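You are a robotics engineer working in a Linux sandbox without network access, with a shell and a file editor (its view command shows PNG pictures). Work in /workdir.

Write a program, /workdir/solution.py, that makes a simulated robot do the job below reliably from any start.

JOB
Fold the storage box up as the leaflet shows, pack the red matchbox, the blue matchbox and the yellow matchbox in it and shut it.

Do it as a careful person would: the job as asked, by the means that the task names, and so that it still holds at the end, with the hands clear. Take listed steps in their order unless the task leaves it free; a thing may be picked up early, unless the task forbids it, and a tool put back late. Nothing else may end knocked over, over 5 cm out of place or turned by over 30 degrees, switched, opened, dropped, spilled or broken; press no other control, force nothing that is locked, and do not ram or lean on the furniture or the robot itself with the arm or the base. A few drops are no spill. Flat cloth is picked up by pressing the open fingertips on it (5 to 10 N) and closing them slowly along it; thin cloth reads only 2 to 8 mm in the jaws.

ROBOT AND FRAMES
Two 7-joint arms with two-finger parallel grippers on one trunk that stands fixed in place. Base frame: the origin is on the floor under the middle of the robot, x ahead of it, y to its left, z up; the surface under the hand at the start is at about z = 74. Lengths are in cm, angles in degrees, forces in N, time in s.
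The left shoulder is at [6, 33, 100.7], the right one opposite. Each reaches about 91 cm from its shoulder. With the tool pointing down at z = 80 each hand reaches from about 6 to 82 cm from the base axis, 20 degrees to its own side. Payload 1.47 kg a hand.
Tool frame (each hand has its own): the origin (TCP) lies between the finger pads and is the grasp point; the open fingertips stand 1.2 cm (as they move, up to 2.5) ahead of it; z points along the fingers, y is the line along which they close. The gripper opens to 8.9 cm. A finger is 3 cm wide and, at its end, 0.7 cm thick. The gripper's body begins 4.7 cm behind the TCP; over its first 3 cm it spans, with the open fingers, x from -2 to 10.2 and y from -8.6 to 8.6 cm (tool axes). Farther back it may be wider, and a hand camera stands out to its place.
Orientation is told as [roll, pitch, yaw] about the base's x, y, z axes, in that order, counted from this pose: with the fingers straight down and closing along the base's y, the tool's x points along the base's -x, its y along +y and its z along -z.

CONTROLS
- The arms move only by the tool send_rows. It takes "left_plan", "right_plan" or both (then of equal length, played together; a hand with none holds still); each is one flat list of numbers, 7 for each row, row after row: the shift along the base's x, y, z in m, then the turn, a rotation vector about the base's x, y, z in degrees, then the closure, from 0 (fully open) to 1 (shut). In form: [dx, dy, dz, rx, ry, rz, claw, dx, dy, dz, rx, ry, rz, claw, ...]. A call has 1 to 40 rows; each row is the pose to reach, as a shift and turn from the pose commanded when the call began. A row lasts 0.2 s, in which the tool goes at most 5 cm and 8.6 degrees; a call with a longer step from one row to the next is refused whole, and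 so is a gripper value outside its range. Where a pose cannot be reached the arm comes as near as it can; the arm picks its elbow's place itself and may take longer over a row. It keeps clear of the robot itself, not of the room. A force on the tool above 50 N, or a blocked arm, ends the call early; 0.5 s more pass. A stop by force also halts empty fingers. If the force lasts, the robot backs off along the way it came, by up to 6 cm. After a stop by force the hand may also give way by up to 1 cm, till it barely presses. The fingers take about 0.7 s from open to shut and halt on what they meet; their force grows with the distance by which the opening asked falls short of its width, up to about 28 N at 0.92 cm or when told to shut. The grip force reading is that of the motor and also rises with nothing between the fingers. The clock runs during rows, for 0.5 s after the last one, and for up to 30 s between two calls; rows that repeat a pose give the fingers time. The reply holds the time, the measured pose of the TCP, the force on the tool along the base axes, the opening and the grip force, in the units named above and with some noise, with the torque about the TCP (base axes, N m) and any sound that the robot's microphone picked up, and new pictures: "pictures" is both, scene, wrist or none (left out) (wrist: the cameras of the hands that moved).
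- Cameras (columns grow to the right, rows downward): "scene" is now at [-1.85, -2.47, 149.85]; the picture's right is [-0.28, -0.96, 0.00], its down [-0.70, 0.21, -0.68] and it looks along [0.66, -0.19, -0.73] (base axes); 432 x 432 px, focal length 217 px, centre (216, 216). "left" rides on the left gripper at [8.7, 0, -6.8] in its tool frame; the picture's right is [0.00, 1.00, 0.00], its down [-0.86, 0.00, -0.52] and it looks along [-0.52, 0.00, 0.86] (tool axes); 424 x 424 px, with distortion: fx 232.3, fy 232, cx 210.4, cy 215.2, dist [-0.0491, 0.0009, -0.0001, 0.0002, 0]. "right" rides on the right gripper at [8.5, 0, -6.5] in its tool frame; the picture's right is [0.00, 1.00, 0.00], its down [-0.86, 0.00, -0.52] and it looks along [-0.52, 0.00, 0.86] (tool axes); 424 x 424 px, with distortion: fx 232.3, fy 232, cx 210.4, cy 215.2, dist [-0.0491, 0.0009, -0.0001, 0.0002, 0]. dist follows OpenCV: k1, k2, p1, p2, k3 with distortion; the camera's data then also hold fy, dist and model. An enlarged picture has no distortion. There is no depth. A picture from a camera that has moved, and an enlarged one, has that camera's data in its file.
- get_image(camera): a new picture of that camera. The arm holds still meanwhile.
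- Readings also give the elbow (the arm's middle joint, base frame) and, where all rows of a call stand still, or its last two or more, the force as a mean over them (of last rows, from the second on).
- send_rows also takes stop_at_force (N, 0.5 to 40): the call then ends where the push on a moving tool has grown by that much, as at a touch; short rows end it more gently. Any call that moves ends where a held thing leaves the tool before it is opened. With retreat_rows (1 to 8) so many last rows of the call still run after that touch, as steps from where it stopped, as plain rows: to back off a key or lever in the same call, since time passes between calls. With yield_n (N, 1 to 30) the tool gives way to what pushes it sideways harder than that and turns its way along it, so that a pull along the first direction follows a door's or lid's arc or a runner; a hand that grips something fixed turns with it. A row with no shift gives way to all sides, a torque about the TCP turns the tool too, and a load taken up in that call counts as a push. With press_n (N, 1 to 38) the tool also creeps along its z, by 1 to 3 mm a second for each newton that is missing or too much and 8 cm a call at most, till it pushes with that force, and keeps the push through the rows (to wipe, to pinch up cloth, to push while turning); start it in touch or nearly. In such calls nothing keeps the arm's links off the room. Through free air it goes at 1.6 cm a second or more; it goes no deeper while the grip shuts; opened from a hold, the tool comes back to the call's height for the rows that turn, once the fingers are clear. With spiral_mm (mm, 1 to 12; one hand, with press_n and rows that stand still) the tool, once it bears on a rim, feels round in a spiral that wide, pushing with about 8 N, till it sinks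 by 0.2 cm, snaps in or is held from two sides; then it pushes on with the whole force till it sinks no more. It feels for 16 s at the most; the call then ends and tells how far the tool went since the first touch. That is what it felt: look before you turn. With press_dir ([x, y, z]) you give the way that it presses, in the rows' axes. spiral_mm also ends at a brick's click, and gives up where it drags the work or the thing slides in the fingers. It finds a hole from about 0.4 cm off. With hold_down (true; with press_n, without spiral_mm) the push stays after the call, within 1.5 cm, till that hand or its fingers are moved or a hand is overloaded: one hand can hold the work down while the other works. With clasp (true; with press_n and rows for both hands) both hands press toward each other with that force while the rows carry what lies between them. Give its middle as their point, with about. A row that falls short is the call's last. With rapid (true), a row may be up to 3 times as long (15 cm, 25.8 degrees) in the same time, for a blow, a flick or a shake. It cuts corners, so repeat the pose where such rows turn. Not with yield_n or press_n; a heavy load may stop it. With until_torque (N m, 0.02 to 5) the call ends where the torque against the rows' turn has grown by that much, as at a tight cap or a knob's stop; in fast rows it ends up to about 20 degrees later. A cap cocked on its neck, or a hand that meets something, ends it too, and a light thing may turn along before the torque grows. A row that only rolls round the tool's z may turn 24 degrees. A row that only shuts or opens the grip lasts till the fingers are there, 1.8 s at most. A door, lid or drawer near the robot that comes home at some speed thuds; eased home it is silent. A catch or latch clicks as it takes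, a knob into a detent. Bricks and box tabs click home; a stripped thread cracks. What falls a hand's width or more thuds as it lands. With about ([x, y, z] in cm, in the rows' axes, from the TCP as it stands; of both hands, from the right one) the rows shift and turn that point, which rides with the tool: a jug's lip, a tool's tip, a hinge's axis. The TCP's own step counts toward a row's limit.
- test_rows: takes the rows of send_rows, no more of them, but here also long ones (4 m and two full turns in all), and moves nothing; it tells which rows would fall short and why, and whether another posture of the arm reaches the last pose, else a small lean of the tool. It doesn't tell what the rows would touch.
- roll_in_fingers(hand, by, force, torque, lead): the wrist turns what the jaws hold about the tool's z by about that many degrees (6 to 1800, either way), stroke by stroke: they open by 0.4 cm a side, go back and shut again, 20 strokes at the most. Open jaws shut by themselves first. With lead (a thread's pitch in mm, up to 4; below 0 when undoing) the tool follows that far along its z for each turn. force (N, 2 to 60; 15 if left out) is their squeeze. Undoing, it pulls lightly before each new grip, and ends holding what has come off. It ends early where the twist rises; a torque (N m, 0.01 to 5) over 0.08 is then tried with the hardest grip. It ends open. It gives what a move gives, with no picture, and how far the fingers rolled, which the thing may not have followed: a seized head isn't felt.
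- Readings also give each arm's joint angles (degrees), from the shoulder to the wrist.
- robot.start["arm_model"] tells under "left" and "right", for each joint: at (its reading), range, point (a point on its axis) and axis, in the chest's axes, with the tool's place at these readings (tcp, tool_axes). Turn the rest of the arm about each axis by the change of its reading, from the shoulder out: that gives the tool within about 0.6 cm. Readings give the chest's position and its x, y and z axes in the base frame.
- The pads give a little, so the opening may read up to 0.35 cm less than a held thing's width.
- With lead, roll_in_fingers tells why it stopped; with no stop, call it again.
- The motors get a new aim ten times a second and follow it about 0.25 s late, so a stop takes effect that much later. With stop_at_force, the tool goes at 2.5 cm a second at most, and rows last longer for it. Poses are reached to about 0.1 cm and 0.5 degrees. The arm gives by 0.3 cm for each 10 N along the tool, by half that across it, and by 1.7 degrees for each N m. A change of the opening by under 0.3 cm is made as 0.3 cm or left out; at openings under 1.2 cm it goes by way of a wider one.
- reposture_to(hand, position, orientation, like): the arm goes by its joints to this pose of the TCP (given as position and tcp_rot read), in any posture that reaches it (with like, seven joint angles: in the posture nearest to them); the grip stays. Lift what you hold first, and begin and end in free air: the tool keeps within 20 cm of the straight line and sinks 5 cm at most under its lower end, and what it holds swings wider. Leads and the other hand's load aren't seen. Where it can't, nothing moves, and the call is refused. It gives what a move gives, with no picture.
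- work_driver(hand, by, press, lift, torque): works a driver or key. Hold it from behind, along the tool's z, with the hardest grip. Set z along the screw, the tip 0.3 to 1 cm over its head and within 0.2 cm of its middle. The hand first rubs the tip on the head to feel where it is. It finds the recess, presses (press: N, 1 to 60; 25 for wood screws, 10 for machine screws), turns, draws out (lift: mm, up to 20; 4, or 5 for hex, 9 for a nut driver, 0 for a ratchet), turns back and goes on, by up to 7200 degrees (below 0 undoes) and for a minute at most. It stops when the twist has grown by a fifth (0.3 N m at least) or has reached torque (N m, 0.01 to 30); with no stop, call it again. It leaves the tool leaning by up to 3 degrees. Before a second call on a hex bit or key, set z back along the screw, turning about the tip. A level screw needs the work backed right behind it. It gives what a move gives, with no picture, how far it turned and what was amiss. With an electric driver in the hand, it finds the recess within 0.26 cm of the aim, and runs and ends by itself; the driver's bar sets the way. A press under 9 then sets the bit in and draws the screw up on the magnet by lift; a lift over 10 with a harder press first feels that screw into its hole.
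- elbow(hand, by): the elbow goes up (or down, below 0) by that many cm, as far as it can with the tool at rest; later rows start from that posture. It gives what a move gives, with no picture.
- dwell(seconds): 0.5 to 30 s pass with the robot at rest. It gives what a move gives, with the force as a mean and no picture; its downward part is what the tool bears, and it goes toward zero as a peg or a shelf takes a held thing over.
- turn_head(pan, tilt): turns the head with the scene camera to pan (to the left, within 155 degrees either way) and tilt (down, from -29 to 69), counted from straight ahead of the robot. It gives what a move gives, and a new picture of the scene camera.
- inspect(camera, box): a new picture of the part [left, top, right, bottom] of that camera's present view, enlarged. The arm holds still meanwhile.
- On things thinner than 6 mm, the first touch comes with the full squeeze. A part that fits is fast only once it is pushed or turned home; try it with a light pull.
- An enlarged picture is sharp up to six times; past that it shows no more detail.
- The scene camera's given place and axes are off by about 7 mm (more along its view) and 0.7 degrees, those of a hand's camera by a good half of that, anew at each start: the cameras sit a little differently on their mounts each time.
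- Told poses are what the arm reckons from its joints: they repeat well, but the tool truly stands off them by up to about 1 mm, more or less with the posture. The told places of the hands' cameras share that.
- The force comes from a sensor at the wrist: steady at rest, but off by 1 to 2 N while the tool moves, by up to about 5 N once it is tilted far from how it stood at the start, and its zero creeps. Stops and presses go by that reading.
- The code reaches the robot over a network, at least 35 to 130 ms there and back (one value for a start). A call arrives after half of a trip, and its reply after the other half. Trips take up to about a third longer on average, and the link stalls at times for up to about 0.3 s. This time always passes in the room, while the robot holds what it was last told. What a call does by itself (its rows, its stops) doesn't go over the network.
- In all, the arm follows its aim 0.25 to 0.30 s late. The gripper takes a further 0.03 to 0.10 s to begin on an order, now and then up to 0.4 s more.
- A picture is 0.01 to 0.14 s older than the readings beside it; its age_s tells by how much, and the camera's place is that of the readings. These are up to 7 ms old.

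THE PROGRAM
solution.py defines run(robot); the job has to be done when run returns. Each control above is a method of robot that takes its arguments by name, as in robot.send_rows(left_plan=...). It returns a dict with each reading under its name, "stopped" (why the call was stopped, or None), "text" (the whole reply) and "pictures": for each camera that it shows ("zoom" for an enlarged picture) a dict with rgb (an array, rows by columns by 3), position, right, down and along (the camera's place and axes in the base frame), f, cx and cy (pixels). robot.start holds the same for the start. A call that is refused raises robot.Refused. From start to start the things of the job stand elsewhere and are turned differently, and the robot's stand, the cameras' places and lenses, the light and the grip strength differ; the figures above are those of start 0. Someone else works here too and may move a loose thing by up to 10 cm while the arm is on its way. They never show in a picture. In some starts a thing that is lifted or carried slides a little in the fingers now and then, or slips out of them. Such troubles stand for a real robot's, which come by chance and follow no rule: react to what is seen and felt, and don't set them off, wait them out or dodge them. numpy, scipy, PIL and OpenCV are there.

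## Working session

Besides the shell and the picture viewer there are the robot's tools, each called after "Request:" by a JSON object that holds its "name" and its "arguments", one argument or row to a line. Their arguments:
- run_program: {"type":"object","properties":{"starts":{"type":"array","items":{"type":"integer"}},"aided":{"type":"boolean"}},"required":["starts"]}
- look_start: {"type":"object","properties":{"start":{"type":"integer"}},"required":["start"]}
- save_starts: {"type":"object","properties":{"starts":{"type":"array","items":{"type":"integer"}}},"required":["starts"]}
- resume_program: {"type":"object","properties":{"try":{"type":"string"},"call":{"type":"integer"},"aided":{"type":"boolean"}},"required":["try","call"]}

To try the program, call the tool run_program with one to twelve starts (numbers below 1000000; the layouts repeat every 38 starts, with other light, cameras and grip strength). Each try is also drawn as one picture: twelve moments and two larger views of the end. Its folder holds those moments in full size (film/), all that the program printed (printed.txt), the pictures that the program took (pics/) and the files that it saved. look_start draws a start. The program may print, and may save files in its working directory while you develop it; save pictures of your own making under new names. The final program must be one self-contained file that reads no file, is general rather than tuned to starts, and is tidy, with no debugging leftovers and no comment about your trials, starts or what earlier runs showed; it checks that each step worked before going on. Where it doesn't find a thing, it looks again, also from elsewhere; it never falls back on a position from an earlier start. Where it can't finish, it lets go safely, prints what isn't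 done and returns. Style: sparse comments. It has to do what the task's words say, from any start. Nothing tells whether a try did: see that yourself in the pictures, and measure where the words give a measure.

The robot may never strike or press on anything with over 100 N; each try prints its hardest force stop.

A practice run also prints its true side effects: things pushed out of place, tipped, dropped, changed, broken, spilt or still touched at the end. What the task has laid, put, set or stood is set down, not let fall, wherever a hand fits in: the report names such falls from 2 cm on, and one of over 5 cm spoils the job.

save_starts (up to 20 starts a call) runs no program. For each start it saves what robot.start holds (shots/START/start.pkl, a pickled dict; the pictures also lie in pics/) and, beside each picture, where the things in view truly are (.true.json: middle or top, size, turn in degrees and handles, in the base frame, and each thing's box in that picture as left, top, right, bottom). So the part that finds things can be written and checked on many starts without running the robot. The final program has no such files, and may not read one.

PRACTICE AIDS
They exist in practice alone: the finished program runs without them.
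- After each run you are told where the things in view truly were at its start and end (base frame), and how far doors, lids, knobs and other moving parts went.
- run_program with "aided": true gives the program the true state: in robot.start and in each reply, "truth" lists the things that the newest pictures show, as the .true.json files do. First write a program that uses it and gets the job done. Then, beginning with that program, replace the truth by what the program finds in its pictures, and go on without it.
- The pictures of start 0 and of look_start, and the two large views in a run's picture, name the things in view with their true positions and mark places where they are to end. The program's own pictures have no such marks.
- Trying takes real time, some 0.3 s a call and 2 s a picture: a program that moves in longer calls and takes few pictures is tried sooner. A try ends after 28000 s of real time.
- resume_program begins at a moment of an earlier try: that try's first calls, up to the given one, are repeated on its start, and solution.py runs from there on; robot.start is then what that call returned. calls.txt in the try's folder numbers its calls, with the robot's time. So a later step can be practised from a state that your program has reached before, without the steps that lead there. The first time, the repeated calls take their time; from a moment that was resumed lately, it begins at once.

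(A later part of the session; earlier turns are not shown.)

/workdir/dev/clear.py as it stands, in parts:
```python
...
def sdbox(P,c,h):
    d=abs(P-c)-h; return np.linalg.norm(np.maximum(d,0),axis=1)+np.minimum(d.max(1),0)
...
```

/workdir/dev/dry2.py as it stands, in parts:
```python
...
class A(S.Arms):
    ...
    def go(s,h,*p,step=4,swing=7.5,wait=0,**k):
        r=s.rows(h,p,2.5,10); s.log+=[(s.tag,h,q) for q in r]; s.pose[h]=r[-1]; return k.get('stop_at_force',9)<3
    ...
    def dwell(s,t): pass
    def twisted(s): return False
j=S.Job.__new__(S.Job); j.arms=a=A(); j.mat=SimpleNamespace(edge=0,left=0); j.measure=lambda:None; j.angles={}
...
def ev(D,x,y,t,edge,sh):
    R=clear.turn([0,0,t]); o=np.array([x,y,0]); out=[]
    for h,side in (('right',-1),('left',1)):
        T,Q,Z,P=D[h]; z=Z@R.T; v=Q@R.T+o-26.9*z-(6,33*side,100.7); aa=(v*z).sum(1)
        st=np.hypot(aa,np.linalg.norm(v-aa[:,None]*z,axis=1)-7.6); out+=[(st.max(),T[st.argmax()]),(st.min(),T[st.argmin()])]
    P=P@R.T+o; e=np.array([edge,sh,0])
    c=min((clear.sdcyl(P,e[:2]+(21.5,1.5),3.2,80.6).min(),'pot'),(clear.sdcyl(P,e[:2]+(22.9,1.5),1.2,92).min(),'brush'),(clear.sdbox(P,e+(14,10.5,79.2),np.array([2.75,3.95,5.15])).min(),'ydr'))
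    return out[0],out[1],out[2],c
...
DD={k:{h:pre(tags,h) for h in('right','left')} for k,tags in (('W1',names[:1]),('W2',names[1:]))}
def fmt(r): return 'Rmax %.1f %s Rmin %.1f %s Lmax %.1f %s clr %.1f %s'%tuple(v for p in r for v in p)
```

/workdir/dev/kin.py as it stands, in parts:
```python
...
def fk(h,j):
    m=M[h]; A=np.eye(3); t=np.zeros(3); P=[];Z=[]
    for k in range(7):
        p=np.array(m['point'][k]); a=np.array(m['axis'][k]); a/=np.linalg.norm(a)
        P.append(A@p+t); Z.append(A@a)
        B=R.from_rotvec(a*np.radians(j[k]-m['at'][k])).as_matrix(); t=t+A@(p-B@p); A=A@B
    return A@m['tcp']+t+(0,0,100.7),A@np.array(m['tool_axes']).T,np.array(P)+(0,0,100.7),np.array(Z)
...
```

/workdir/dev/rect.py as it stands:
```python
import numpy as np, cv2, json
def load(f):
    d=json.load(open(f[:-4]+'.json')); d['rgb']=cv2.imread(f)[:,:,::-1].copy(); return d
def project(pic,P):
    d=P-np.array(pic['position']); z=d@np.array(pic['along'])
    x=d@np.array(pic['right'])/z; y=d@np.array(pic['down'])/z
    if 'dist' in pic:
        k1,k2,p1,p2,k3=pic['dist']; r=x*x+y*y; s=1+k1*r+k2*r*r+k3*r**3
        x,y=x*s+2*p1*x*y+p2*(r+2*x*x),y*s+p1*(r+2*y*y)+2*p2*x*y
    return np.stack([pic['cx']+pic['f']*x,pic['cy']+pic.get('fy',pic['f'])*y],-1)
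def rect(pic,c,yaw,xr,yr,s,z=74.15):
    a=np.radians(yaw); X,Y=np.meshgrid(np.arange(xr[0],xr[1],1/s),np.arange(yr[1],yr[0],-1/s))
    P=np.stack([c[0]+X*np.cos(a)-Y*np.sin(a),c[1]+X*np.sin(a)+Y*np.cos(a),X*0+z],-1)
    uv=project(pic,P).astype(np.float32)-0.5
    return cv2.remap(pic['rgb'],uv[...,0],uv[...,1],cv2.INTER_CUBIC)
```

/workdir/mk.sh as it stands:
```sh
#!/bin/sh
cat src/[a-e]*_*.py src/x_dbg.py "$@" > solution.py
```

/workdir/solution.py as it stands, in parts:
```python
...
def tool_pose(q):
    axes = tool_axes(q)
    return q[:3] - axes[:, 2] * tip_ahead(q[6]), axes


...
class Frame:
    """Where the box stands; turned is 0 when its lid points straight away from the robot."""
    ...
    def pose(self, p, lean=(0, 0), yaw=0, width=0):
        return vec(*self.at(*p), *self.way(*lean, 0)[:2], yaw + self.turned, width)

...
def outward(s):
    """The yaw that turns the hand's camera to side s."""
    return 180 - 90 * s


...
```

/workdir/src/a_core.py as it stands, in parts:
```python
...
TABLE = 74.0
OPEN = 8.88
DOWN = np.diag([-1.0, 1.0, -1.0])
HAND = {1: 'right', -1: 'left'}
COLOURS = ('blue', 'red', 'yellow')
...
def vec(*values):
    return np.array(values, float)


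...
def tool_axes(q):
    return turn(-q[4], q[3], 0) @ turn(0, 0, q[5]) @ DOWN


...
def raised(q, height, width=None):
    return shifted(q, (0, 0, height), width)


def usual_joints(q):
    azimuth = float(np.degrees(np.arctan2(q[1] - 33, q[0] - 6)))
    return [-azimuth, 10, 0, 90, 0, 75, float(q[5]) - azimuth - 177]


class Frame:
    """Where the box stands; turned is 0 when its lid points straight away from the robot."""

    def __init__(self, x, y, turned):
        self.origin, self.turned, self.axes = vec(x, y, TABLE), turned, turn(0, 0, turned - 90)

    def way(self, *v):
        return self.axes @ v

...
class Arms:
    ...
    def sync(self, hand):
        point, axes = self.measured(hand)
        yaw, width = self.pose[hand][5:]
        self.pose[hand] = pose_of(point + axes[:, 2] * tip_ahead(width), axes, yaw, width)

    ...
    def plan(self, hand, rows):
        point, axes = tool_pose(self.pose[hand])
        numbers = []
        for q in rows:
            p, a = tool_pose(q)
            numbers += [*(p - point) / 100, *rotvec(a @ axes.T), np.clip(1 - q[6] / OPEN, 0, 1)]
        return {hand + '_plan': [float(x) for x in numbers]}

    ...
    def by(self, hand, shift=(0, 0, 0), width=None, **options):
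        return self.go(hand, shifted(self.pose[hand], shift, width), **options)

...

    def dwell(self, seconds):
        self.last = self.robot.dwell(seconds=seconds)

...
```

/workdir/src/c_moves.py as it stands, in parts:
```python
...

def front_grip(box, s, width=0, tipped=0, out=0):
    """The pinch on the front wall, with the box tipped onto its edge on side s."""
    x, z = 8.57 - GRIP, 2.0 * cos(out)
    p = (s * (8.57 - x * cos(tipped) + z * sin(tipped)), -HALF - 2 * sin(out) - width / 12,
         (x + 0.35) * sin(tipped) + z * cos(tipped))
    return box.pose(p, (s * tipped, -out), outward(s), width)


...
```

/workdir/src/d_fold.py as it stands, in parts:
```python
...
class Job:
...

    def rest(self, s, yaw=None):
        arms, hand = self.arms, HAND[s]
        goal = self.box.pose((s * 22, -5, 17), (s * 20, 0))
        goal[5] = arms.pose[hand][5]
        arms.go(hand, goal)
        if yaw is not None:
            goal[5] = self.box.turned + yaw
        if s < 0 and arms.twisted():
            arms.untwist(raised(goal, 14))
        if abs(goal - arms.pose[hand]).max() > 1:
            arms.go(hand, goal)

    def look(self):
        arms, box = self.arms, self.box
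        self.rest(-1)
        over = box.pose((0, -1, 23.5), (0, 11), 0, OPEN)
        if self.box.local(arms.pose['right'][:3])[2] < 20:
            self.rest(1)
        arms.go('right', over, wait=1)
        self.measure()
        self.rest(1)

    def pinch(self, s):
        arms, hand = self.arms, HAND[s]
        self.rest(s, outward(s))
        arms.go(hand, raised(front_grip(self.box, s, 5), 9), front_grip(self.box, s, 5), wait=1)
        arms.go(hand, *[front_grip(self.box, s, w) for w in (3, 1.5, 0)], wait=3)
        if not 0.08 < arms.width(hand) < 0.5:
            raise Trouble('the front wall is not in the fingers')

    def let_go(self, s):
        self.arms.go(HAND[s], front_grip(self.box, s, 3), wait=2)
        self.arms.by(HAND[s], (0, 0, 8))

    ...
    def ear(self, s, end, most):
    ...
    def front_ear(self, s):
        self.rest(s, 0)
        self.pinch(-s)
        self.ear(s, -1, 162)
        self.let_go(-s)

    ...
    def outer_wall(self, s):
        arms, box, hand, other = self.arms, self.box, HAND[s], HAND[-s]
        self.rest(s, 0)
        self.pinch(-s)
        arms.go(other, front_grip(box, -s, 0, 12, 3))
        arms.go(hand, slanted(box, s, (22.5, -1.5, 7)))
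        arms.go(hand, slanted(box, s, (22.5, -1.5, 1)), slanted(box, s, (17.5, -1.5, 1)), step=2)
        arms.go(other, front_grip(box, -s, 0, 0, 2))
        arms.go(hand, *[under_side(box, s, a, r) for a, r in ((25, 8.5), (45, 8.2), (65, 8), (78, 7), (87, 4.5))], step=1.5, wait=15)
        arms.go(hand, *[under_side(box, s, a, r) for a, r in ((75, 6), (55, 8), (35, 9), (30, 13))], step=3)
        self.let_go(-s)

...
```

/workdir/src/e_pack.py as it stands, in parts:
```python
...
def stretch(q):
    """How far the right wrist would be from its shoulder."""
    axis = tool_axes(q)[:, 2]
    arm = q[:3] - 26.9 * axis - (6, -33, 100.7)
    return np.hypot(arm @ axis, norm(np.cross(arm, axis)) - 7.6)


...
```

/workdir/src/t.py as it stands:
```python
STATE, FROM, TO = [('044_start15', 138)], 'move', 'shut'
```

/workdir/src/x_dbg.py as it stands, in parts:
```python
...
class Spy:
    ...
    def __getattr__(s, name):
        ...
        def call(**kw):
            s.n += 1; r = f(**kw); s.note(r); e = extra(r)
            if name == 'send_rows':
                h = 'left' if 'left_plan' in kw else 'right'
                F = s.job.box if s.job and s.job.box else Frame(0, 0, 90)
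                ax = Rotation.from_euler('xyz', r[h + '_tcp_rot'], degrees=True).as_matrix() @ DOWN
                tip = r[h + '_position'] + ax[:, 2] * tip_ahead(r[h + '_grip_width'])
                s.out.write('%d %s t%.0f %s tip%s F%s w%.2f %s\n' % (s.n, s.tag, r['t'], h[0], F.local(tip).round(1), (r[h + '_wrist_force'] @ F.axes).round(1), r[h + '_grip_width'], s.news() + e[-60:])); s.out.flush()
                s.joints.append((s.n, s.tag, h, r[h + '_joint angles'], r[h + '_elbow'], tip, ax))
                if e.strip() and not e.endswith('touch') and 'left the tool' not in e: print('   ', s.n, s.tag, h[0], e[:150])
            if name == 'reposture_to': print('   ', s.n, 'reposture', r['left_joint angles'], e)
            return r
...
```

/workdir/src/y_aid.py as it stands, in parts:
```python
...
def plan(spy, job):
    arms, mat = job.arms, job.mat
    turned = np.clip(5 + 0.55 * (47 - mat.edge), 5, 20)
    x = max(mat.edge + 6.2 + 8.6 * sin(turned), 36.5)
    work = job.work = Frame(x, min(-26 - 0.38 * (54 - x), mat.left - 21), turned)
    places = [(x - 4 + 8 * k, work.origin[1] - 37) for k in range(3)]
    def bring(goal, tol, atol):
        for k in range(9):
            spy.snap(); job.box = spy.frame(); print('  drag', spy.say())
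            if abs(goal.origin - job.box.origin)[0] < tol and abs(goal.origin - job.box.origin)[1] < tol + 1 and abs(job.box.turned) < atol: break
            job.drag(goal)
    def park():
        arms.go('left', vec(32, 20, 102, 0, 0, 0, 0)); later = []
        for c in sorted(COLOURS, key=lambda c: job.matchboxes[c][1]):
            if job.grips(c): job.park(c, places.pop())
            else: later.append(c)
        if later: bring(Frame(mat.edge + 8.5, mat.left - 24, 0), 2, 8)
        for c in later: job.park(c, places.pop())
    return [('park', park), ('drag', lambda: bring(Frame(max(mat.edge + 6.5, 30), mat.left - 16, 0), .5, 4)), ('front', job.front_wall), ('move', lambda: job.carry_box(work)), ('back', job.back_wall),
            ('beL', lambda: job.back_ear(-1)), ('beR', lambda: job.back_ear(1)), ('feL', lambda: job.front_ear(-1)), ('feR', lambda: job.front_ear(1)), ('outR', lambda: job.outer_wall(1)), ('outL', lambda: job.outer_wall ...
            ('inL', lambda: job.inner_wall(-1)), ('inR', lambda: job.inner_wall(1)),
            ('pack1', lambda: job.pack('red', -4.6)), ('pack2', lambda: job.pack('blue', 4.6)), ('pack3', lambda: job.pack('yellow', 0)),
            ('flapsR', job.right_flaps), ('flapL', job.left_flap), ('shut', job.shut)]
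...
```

```bash
cd /workdir; python3 - <<'E'
import sys; sys.path.insert(0,'dev')
from kin import *
import solution as S
def ik2(h,like,p,A):
    j=np.array(like,float)
    for _ in range(200):
        q,B,P,Z=fk(h,j); e=np.r_[(p-q)/30,R.from_matrix(A@B.T).as_rotvec()]
        J=np.r_[np.cross(Z,q-P).T/30,Z.T]; Ji=J.T@np.linalg.inv(J@J.T+1e-4*np.eye(6))
        d=Ji@e+(np.eye(7)-Ji@J)@np.radians(like-j)*.3; j+=np.degrees(d)*min(1,.2/max(abs(d).max(),1e-9))
    return j
for w in ((36.5,-32.7,20),(44.8,-29.5,11),(53.9,-26,5)):
    box=S.Frame(*w)
    for s,h in ((1,'right'),(-1,'left')):
        for yaw in (0,S.outward(s)):
            q=box.pose((s*22,-5,29),(s*20,0),yaw); p,A=S.tool_pose(q); wr=q[:3]-26.9*A[:,2]
            az=np.degrees(np.arctan2(wr[1]+33*s,wr[0]-6))
            like=np.array([az-45,30,45,100,-15,80,190-(q[5]-az)] if s>0 else [-az,0,0,110,0,55,q[5]-az-180])
            j=ik2(h,like,p,A); print(w,h,yaw,'az%.0f'%az,like,j,fk(h,j)[2][3])
E
```

```text
(36.5, -32.7, 20) right 0 az-40 [-85.11  30.    45.   100.   -15.    80.   129.89] [-85.39   0.41  45.24 101.17   9.57  95.97 119.44] [ 10.03 -36.59 129.97]
(36.5, -32.7, 20) right 90 az-40 [-85.11  30.    45.   100.   -15.    80.    39.89] [-85.39   0.41  45.23 101.17   9.58  95.97  29.42] [ 10.03 -36.59 129.97]
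(36.5, -32.7, 20) left 0 az-68 [ 68.34   0.     0.   110.     0.    55.   -91.66] [ 68.49 -12.19  -0.07 122.37   0.69  49.84 -91.92] [  5.61  33.98 130.45]
(36.5, -32.7, 20) left 270 az-68 [ 68.34   0.     0.   110.     0.    55.   178.34] [ 68.49 -12.2   -0.07 122.38   0.69  49.83 178.09] [  5.61  33.99 130.45]
(44.8, -29.5, 11) right 0 az-35 [-80.17  30.    45.   100.   -15.    80.   143.83] [-81.58   3.1   47.61  99.69  11.79  92.48 134.31] [ 10.59 -37.49 129.77]
(44.8, -29.5, 11) right 90 az-35 [-80.17  30.    45.   100.   -15.    80.    53.83] [-81.58   3.08  47.59  99.7   11.8   92.48  44.29] [ 10.58 -37.49 129.77]
(44.8, -29.5, 11) left 0 az-50 [  49.6    0.     0.   110.     0.    55.  -119.4] [  51.52   -8.38   -0.71  117.85   11.5    53.31 -123.68] [  6.62  32.32 130.45]
(44.8, -29.5, 11) left 270 az-50 [ 49.6   0.    0.  110.    0.   55.  150.6] [ 51.52  -8.39  -0.71 117.86  11.5   53.31 146.33] [  6.62  32.32 130.45]
(53.9, -26, 5) right 0 az-28 [-73.25  30.    45.   100.   -15.    80.   156.75] [-76.58  12.7   54.57  93.49   7.45  88.3  152.34] [ 12.35 -41.16 128.62]
(53.9, -26, 5) right 90 az-28 [-73.25  30.    45.   100.   -15.    80.    66.75] [-76.58  12.68  54.56  93.51   7.47  88.3   62.32] [ 12.34 -41.15 128.62]
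(53.9, -26, 5) left 0 az-35 [  35.2    0.     0.   110.     0.    55.  -139.8] [  35.13    2.93    1.32  104.17   17.06   60.48 -145.39] [ 11.44  29.02 129.69]
(53.9, -26, 5) left 270 az-35 [ 35.2   0.    0.  110.    0.   55.  130.2] [ 35.13   2.92   1.32 104.19  17.06  60.47 124.61] [ 11.43  29.02 129.69]
```

```bash
cd /workdir; python3 - <<'E'
p='src/a_core.py'; s=open(p).read()
a=s.index('def usual_joints'); b=s.index('class Frame:')
s=s[:a]+'''def usual_joints(s, q):
    """Roughly the joint angles at q with the elbow on top."""
    wrist = q[:3] - WRIST * tool_axes(q)[:, 2]
    azimuth = np.degrees(np.arctan2(wrist[1] + s * SHOULDER[1], wrist[0] - SHOULDER[0]))
    return vec(s * azimuth, 0, 0, 105, 0, 70, s * (180 + azimuth - q[5]))


'''+s[b:]
a=s.index('    def twisted'); b=s.index('    def dwell(self')
s=s[:a]+'''    def twisted(self, s):
        """Whether the arm has flipped or wound up, which would take it to its limits or to the other arm."""
        off = abs(self.last[HAND[s] + '_joint angles'] - usual_joints(s, self.pose[HAND[s]]))
        return max(off[2], off[4], off[6]) > 65 or self.last[HAND[s] + '_joint angles'][5] < 15

    def untwist(self, s, q):
        hand, (point, axes) = HAND[s], tool_pose(q)
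        self.by(hand, (0, 0, max(q[2] - self.pose[hand][2], 0)))
        self.last = self.robot.reposture_to(hand=hand, position=point.tolist(), like=usual_joints(s, q).clip(-165, 165).tolist(),
                                            orientation=Rotation.from_matrix(axes @ DOWN).as_euler('xyz', degrees=True).tolist())
        self.pose[hand][5] = q[5]
        self.sync(hand)

'''+s[b:]
s=s.replace("OPEN = 8.88\n","OPEN = 8.88\nSHOULDER, WRIST = (6, 33, 100.7), 26.9\n")
open(p,'w').write(s)
p='src/d_fold.py'; s=open(p).read()
a=s.index('    def rest('); b=s.index('    def look(')
s=s[:a]+'''    def rest(self, s, yaw=None):
        """Takes the hand up beside the box; with a yaw, makes it ready for the next step."""
        arms, hand = self.arms, HAND[s]
        goal = self.box.pose((s * 22, -5, 17), (s * 20, 0))
        goal[5] = arms.pose[hand][5]
        arms.go(hand, goal)
        if yaw is not None:
            goal = vec(*goal[:5], self.box.turned + yaw, 0)
            if arms.twisted(s) or abs(goal[5] - arms.pose[hand][5]) > 120:
                arms.untwist(s, raised(goal, 12))
            arms.go(hand, goal)

'''+s[b:]
s=s.replace('''    def pinch(self, s):
        arms, hand = self.arms, HAND[s]
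        self.rest(s, outward(s))
        arms.go(hand, raised(front_grip(self.box, s, 5), 9), front_grip(self.box, s, 5), wait=1)
        arms.go(hand, *[front_grip(self.box, s, w) for w in (3, 1.5, 0)], wait=3)''','''    def pinch(self, s, lean=0):
        arms, hand = self.arms, HAND[s]
        self.rest(s, outward(s))
        arms.go(hand, raised(front_grip(self.box, s, 5, lean), 9), front_grip(self.box, s, 5, lean), wait=1)
        arms.go(hand, *[front_grip(self.box, s, w, lean) for w in (3, 1.5, 0)], wait=3)''')
s=s.replace('''        self.arms.go(HAND[s], front_grip(self.box, s, 3), wait=2)
''','''        self.arms.by(HAND[s], self.box.way(0, -0.25, 0), 3, wait=2)
''')
s=s.replace('''        self.pinch(-s)
        self.ear(s, -1, 162)''','''        self.pinch(-s, 14)
        self.ear(s, -1, 162)''')
s=s.replace("front_grip(box, -s, 0, 12, 3)","front_grip(box, -s, 0, 0, 12, 3)").replace("front_grip(box, -s, 0, 0, 2)","front_grip(box, -s, 0, 0, 0, 2)")
s=s.replace('''        else:
            self.pinch(-s)
        self.rest(s, 0)''','''        else:
            self.pinch(-s, 22)
        self.rest(s, 0)''')
open(p,'w').write(s)
p='src/c_moves.py'; s=open(p).read()
s=s.replace("def front_grip(box, s, width=0, tipped=0, out=0):","def front_grip(box, s, width=0, lean=0, tipped=0, out=0):").replace("(s * tipped, -out), outward(s), width)","(s * (lean + tipped), -out), outward(s), width)")
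open(p,'w').write(s)
p='src/e_pack.py'; s=open(p).read()
s=s.replace("q[:3] - 26.9 * axis - (6, -33, 100.7)","q[:3] - WRIST * axis - vec(*SHOULDER) * (1, -1, 1)")
open(p,'w').write(s)
p='src/y_aid.py'; s=open(p).read()
s=s.replace("np.clip(5 + 0.55 * (47 - mat.edge), 5, 20)","np.clip(5 + 0.48 * (47 - mat.edge), 5, 17)")
open(p,'w').write(s)
p='src/x_dbg.py'; s=open(p).read()
s=s.replace("print('   ', s.n, 'reposture', r['left_joint angles'], e)","s.out.write('%d %s t%.0f reposture %s %s %s\\n' % (s.n, s.tag, r['t'], kw['hand'], r[kw['hand'] + '_joint angles'], e))")
open(p,'w').write(s)
p='dev/dry2.py'; s=open(p).read()
s=s.replace("    def twisted(s): return False","    def twisted(s,h): return False\n    def untwist(s,h,q): s.pose[S.HAND[h]]=q")
s=s.replace("    P=P@R.T+o; e=","""    W=Q@R.T+o-26.9*z; u=(6,33,100.7)-W; u-=(u*z).sum(1)[:,None]*z; n=np.linalg.norm(u,axis=1)[:,None]
    dn=np.array([0,0,-1.])+z[:,2:]*z; u=u+dn*8; u/=np.linalg.norm(u,axis=1)[:,None]; W=W+7.6*u
    W=W[W[:,2]<99]; W=np.concatenate([W+5*d for d in np.r_[np.eye(3),-np.eye(3)]])
    P=np.concatenate([P@R.T+o,W]); e=""")
s=s.replace("(clear.sdbox(P,e+(14,10.5,79.2),np.array([2.75,3.95,5.15])).min(),'ydr'))","(clear.sdbox(P,e+(14,10.5,79.2),np.array([2.75,3.95,5.15])).min(),'ydr'),(clear.sdbox(P,e+(27.5,10,79.2),np.array([3.95,2.75,5.15])).min(),'rdr'))")
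open(p,'w').write(s)
E
./mk.sh src/y_aid.py src/t.py
cat > dev/dry3.py <<'E'
from dry2 import *
for edge,sh in ((22,0),(22,5),(27,0),(27,5),(32,0),(37,0),(37,5),(42,0),(47,0),(47,5)):
    j.mat=SimpleNamespace(edge=edge,left=sh-4.7); S.plan(None,j); w=j.work
    for k,D in DD.items(): print(edge,sh,k,'%.1f %.1f %.0f'%(*w.origin[:2],w.turned),fmt(ev(D,*w.origin[:2],w.turned+3*(k=='W2'),edge,sh)))
E
python3 dev/dry3.py
```

```text
22 0 W1 36.5 -32.6 17 Rmax 54.3 back Rmin 19.1 back Lmax 50.2 back clr 7.5 pot
22 0 W2 36.5 -32.6 17 Rmax 53.8 beL Rmin 18.7 outL Lmax 61.7 beL clr 4.3 brush
22 5 W1 36.5 -32.6 17 Rmax 54.3 back Rmin 19.1 back Lmax 50.2 back clr 12.3 brush
22 5 W2 36.5 -32.6 17 Rmax 53.8 beL Rmin 18.7 outL Lmax 61.7 beL clr 8.2 brush
27 0 W1 36.5 -32.6 15 Rmax 53.6 back Rmin 18.8 back Lmax 50.7 back clr 9.4 pot
27 0 W2 36.5 -32.6 15 Rmax 53.4 beL Rmin 18.4 outL Lmax 61.5 beL clr 4.9 brush
27 5 W1 36.5 -32.6 15 Rmax 53.6 back Rmin 18.8 back Lmax 50.7 back clr 13.8 pot
27 5 W2 36.5 -32.6 15 Rmax 53.4 beL Rmin 18.4 outL Lmax 61.5 beL clr 9.3 brush
32 0 W1 40.0 -31.3 12 Rmax 55.2 back Rmin 21.9 back Lmax 52.5 back clr 8.7 pot
32 0 W2 40.0 -31.3 12 Rmax 55.7 beL Rmin 21.4 outL Lmax 61.4 beL clr 4.3 brush
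37 0 W1 44.7 -29.5 10 Rmax 57.4 back Rmin 26.1 back Lmax 54.9 back clr 7.2 pot
37 0 W2 44.7 -29.5 10 Rmax 58.8 beL Rmin 25.6 outL Lmax 61.6 beL clr 2.9 brush
37 5 W1 44.7 -29.5 10 Rmax 57.4 back Rmin 26.1 back Lmax 54.9 back clr 11.4 pot
37 5 W2 44.7 -29.5 10 Rmax 58.8 beL Rmin 25.6 outL Lmax 61.6 beL clr 7.3 brush
42 0 W1 49.3 -27.8 7 Rmax 59.8 back Rmin 30.6 back Lmax 57.8 back clr 5.7 pot
42 0 W2 49.3 -27.8 7 Rmax 62.0 beL Rmin 30.0 outL Lmax 62.3 beL clr 1.6 brush
47 0 W1 53.9 -26.0 5 Rmax 62.2 back Rmin 35.1 back Lmax 61.1 back clr 4.3 pot
47 0 W2 53.9 -26.0 5 Rmax 65.2 beL Rmin 34.5 outL Lmax 65.4 beR clr 0.6 brush
47 5 W1 53.9 -26.0 5 Rmax 62.2 back Rmin 35.1 back Lmax 61.1 back clr 8.3 pot
47 5 W2 53.9 -26.0 5 Rmax 65.2 beL Rmin 34.5 outL Lmax 65.4 beR clr 5.0 brush
```

```bash
cd /workdir; cat mont.py; python3 - <<'E'
import sys; sys.path.insert(0,'dev')
from rect import *
import pickle
rows=[]
for n in (1,2,3,5,7,8,10,12,13,15,16,18):
    p=pickle.load(open(f'shots/{n}/start.pkl','rb'))['pictures']['scene']
    rows.append(rect(p,(0,0),-90,(-40,100),(10,100),3,74))
im=np.vstack([np.hstack(rows[i:i+3]) for i in range(0,12,3)])
cv2.imwrite('tmp/m.png',im[:,:,::-1]); print(im.shape, p.keys())
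E
```

```text
import sys
from PIL import Image, ImageDraw
def mont(files, out, cols=3, size=None):
    ims=[Image.open(f).convert('RGB') for f in files]
    if size: ims=[i.resize((size,int(size*i.height/i.width)),Image.LANCZOS) for i in ims]
    w=max(i.width for i in ims); h=max(i.height for i in ims)
    rows=(len(ims)+cols-1)//cols
    M=Image.new('RGB',(w*cols,h*rows))
    for k,i in enumerate(ims):
        d=ImageDraw.Draw(i); d.text((3,3),'/'.join(files[k].split('/')[-3:])[-34:],fill=(255,255,0))
        M.paste(i,((k%cols)*w,(k//cols)*h))
    M.save(out)
if __name__=='__main__':
    mont(sys.argv[4:], sys.argv[1], int(sys.argv[2]), int(sys.argv[3]) or None)
(1080, 1260, 3) dict_keys(['position', 'right', 'down', 'along', 'f', 'cx', 'cy', 'age_s', 'rgb'])
```

View /workdir/tmp/m.png

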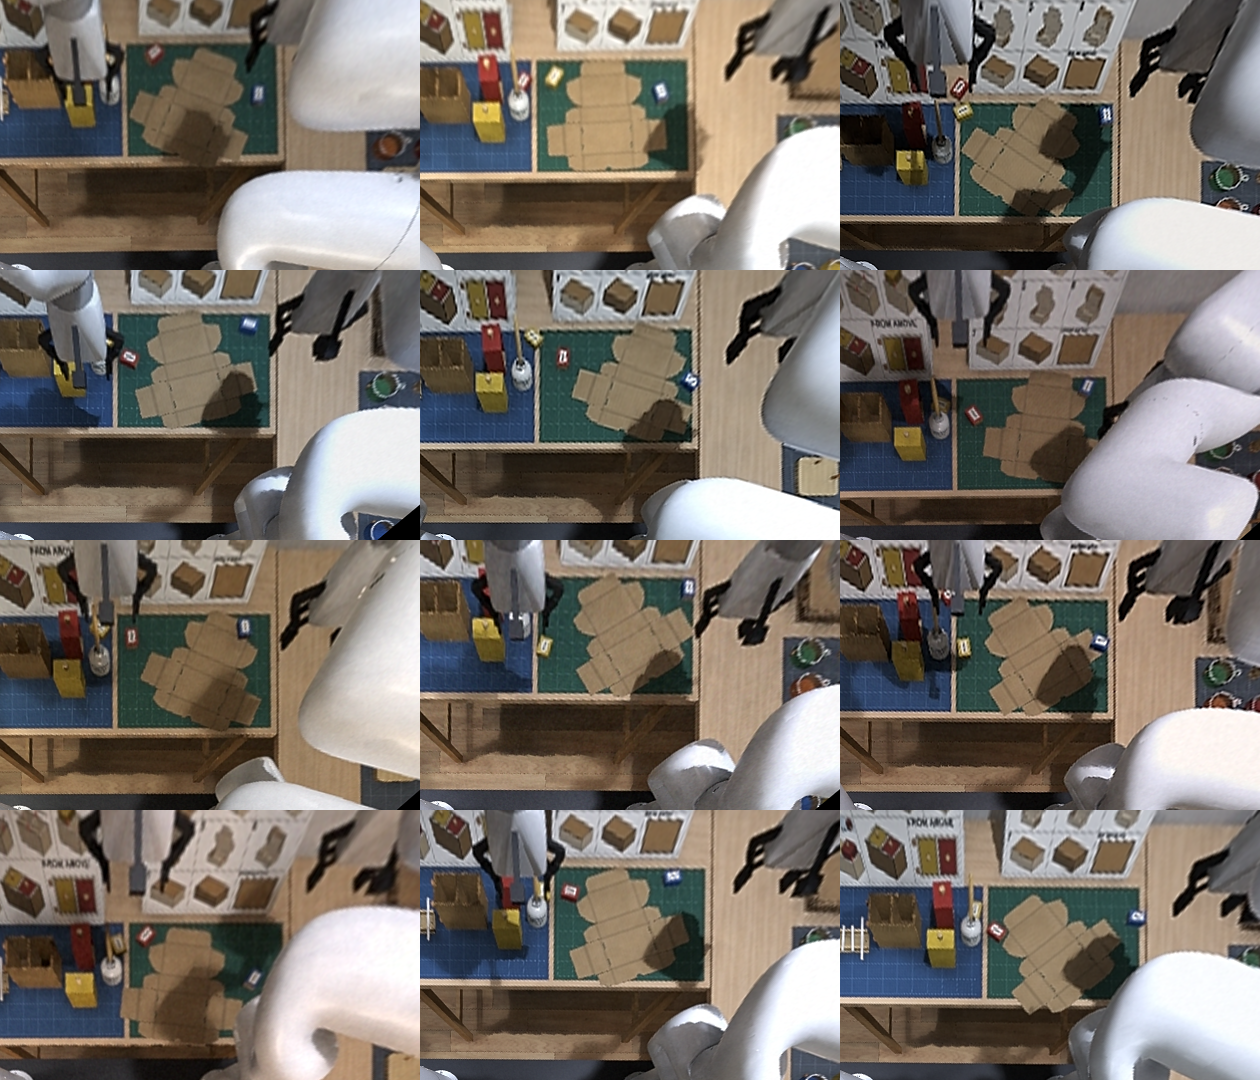

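```bash
cd /workdir; python3 - <<'E'
import pickle,numpy as np,cv2
L=pickle.load(open('runs/052_start4/looks.pkl','rb'))
L=[l for l in L if not l['tag'].startswith('spot')]
print([l['tag'] for l in L])
ims=[]
for l in L:
    if l['tag'] in ('back','beR','feR','outL','inL','pack2','flapsR','flapL','shut'):
        im=l['pics'][0]['rgb'].copy(); cv2.putText(im,l['tag'],(5,15),0,.5,(255,255,0)); ims.append(im)
cv2.imwrite('tmp/m.png',np.vstack([np.hstack(ims[i:i+3]) for i in (0,3,6)])[:,:,::-1])
print({k:v for k,v in L[0]['pics'][0].items() if k!='rgb'},{k:v for k,v in L[0]['pics'][1].items() if k!='rgb'})
E
```

```text
['back', 'beL', 'beR', 'feL', 'feR', 'outR', 'outL', 'inL', 'inR', 'pack1', 'pack2', 'pack3', 'flapsR', 'flapL', 'shut']
{'position': array([ 46.04, -26.77, 106.82]), 'right': array([-8.250e-02,  9.966e-01,  7.000e-04]), 'down': array([0.9346, 0.0771, 0.3471]), 'along': array([ 0.3459,  0.0294, -0.9378]), 'f': 232.3, 'cx': 210.4, 'cy': 215.2, 'fy': 232.0, 'dist': array([-0.0491,  0.0009, -0.0001,  0.0002,  0.    ]), 'model': 'radial', 'age_s': 0.1} {'position': array([ 46.04, -26.77, 106.82]), 'right': array([-8.250e-02,  9.966e-01,  7.000e-04]), 'down': array([0.9346, 0.0771, 0.3471]), 'along': array([ 0.3459,  0.0294, -0.9378]), 'f': 352.5, 'cx': 209.3, 'cy': 315.5, 'age_s': 0.124}
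```

View /workdir/tmp/m.png

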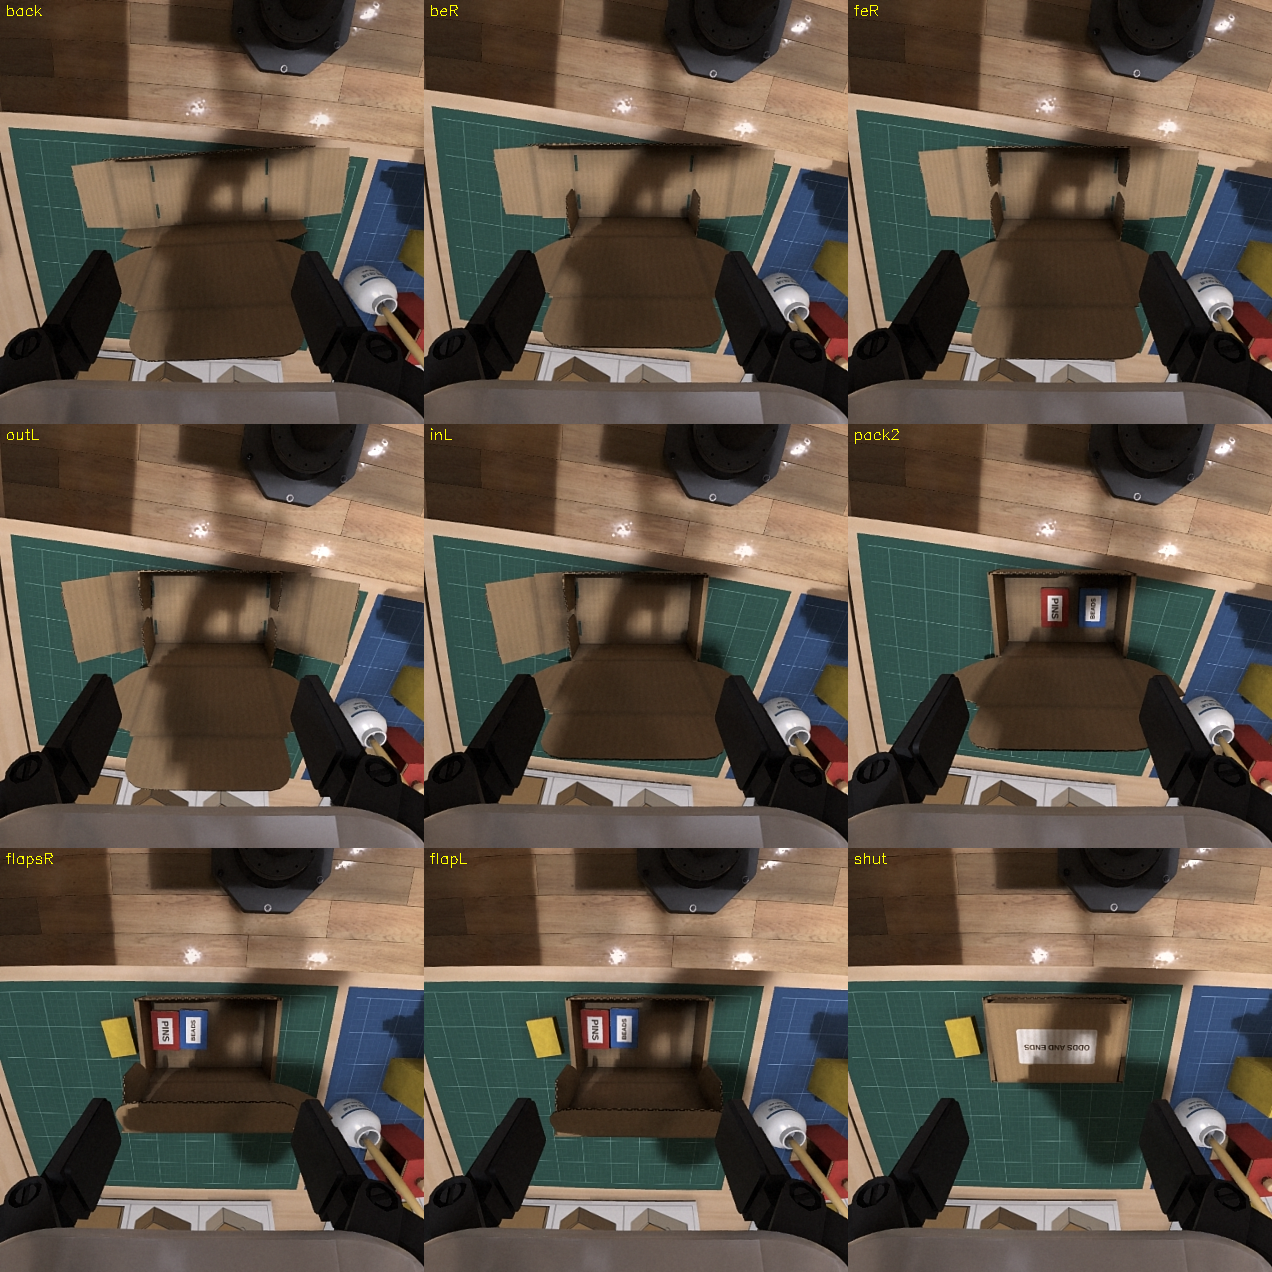

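```bash
cd /workdir; python3 - <<'E'
import pickle,numpy as np,cv2,glob
ims=[]
for f in sorted(glob.glob('runs/*/looks.pkl')):
    L=pickle.load(open(f,'rb')); print(f,[l['tag'] for l in L])
    for l in L:
        if l['tag'].startswith('spot'):
            im=l['pics'][0]['rgb'].copy(); cv2.putText(im,f[5:16]+l['tag'],(5,15),0,.5,(255,255,0)); ims.append(im)
print(len(ims)); ims=[ims[i] for i in np.linspace(0,len(ims)-1,6).astype(int)]
cv2.imwrite('tmp/m.png',np.vstack([np.hstack(ims[i:i+3]) for i in (0,3)])[:,:,::-1])
E
```

```text
runs/040_start15/looks.pkl ['spot blue', 'spot blue', 'spot red', 'spot yellow', 'drag', 'front']
runs/040_start4/looks.pkl ['spot blue', 'spot yellow', 'spot red', 'drag', 'front']
runs/044_start15/looks.pkl ['spot blue', 'spot red', 'spot red', 'spot yellow', 'drag', 'front']
runs/044_start4/looks.pkl ['spot blue', 'spot yellow', 'spot red', 'drag', 'front']
runs/045_start4/looks.pkl ['move', 'crease']
runs/047_start4/looks.pkl ['back', 'earsL', 'earsR', 'outR', 'outL']
runs/048_start4/looks.pkl ['back', 'earsL', 'earsR', 'outR', 'outL', 'inL', 'inR']
runs/049_start4/looks.pkl ['back']
runs/050_start4/looks.pkl ['back', 'beL', 'beR', 'feL', 'feR', 'outR', 'outL', 'inL', 'inR']
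runs/051_start4/looks.pkl ['back', 'beL', 'beR', 'feL', 'feR', 'outR', 'outL', 'inL', 'inR']
runs/052_start4/looks.pkl ['back', 'beL', 'beR', 'feL', 'feR', 'outR', 'outL', 'inL', 'inR', 'spot red', 'pack1', 'spot blue', 'pack2', 'spot yellow', 'spot yellow', 'spot yellow', 'pack3', 'flapsR', 'flapL', 'shut']
runs/053_start15/looks.pkl ['move', 'back', 'beL', 'beR', 'feL']
runs/056_start15/looks.pkl ['move', 'back', 'beL', 'beR', 'feL', 'feR', 'outR', 'outL', 'inL', 'inR', 'spot red', 'pack1', 'spot blue']
21
```

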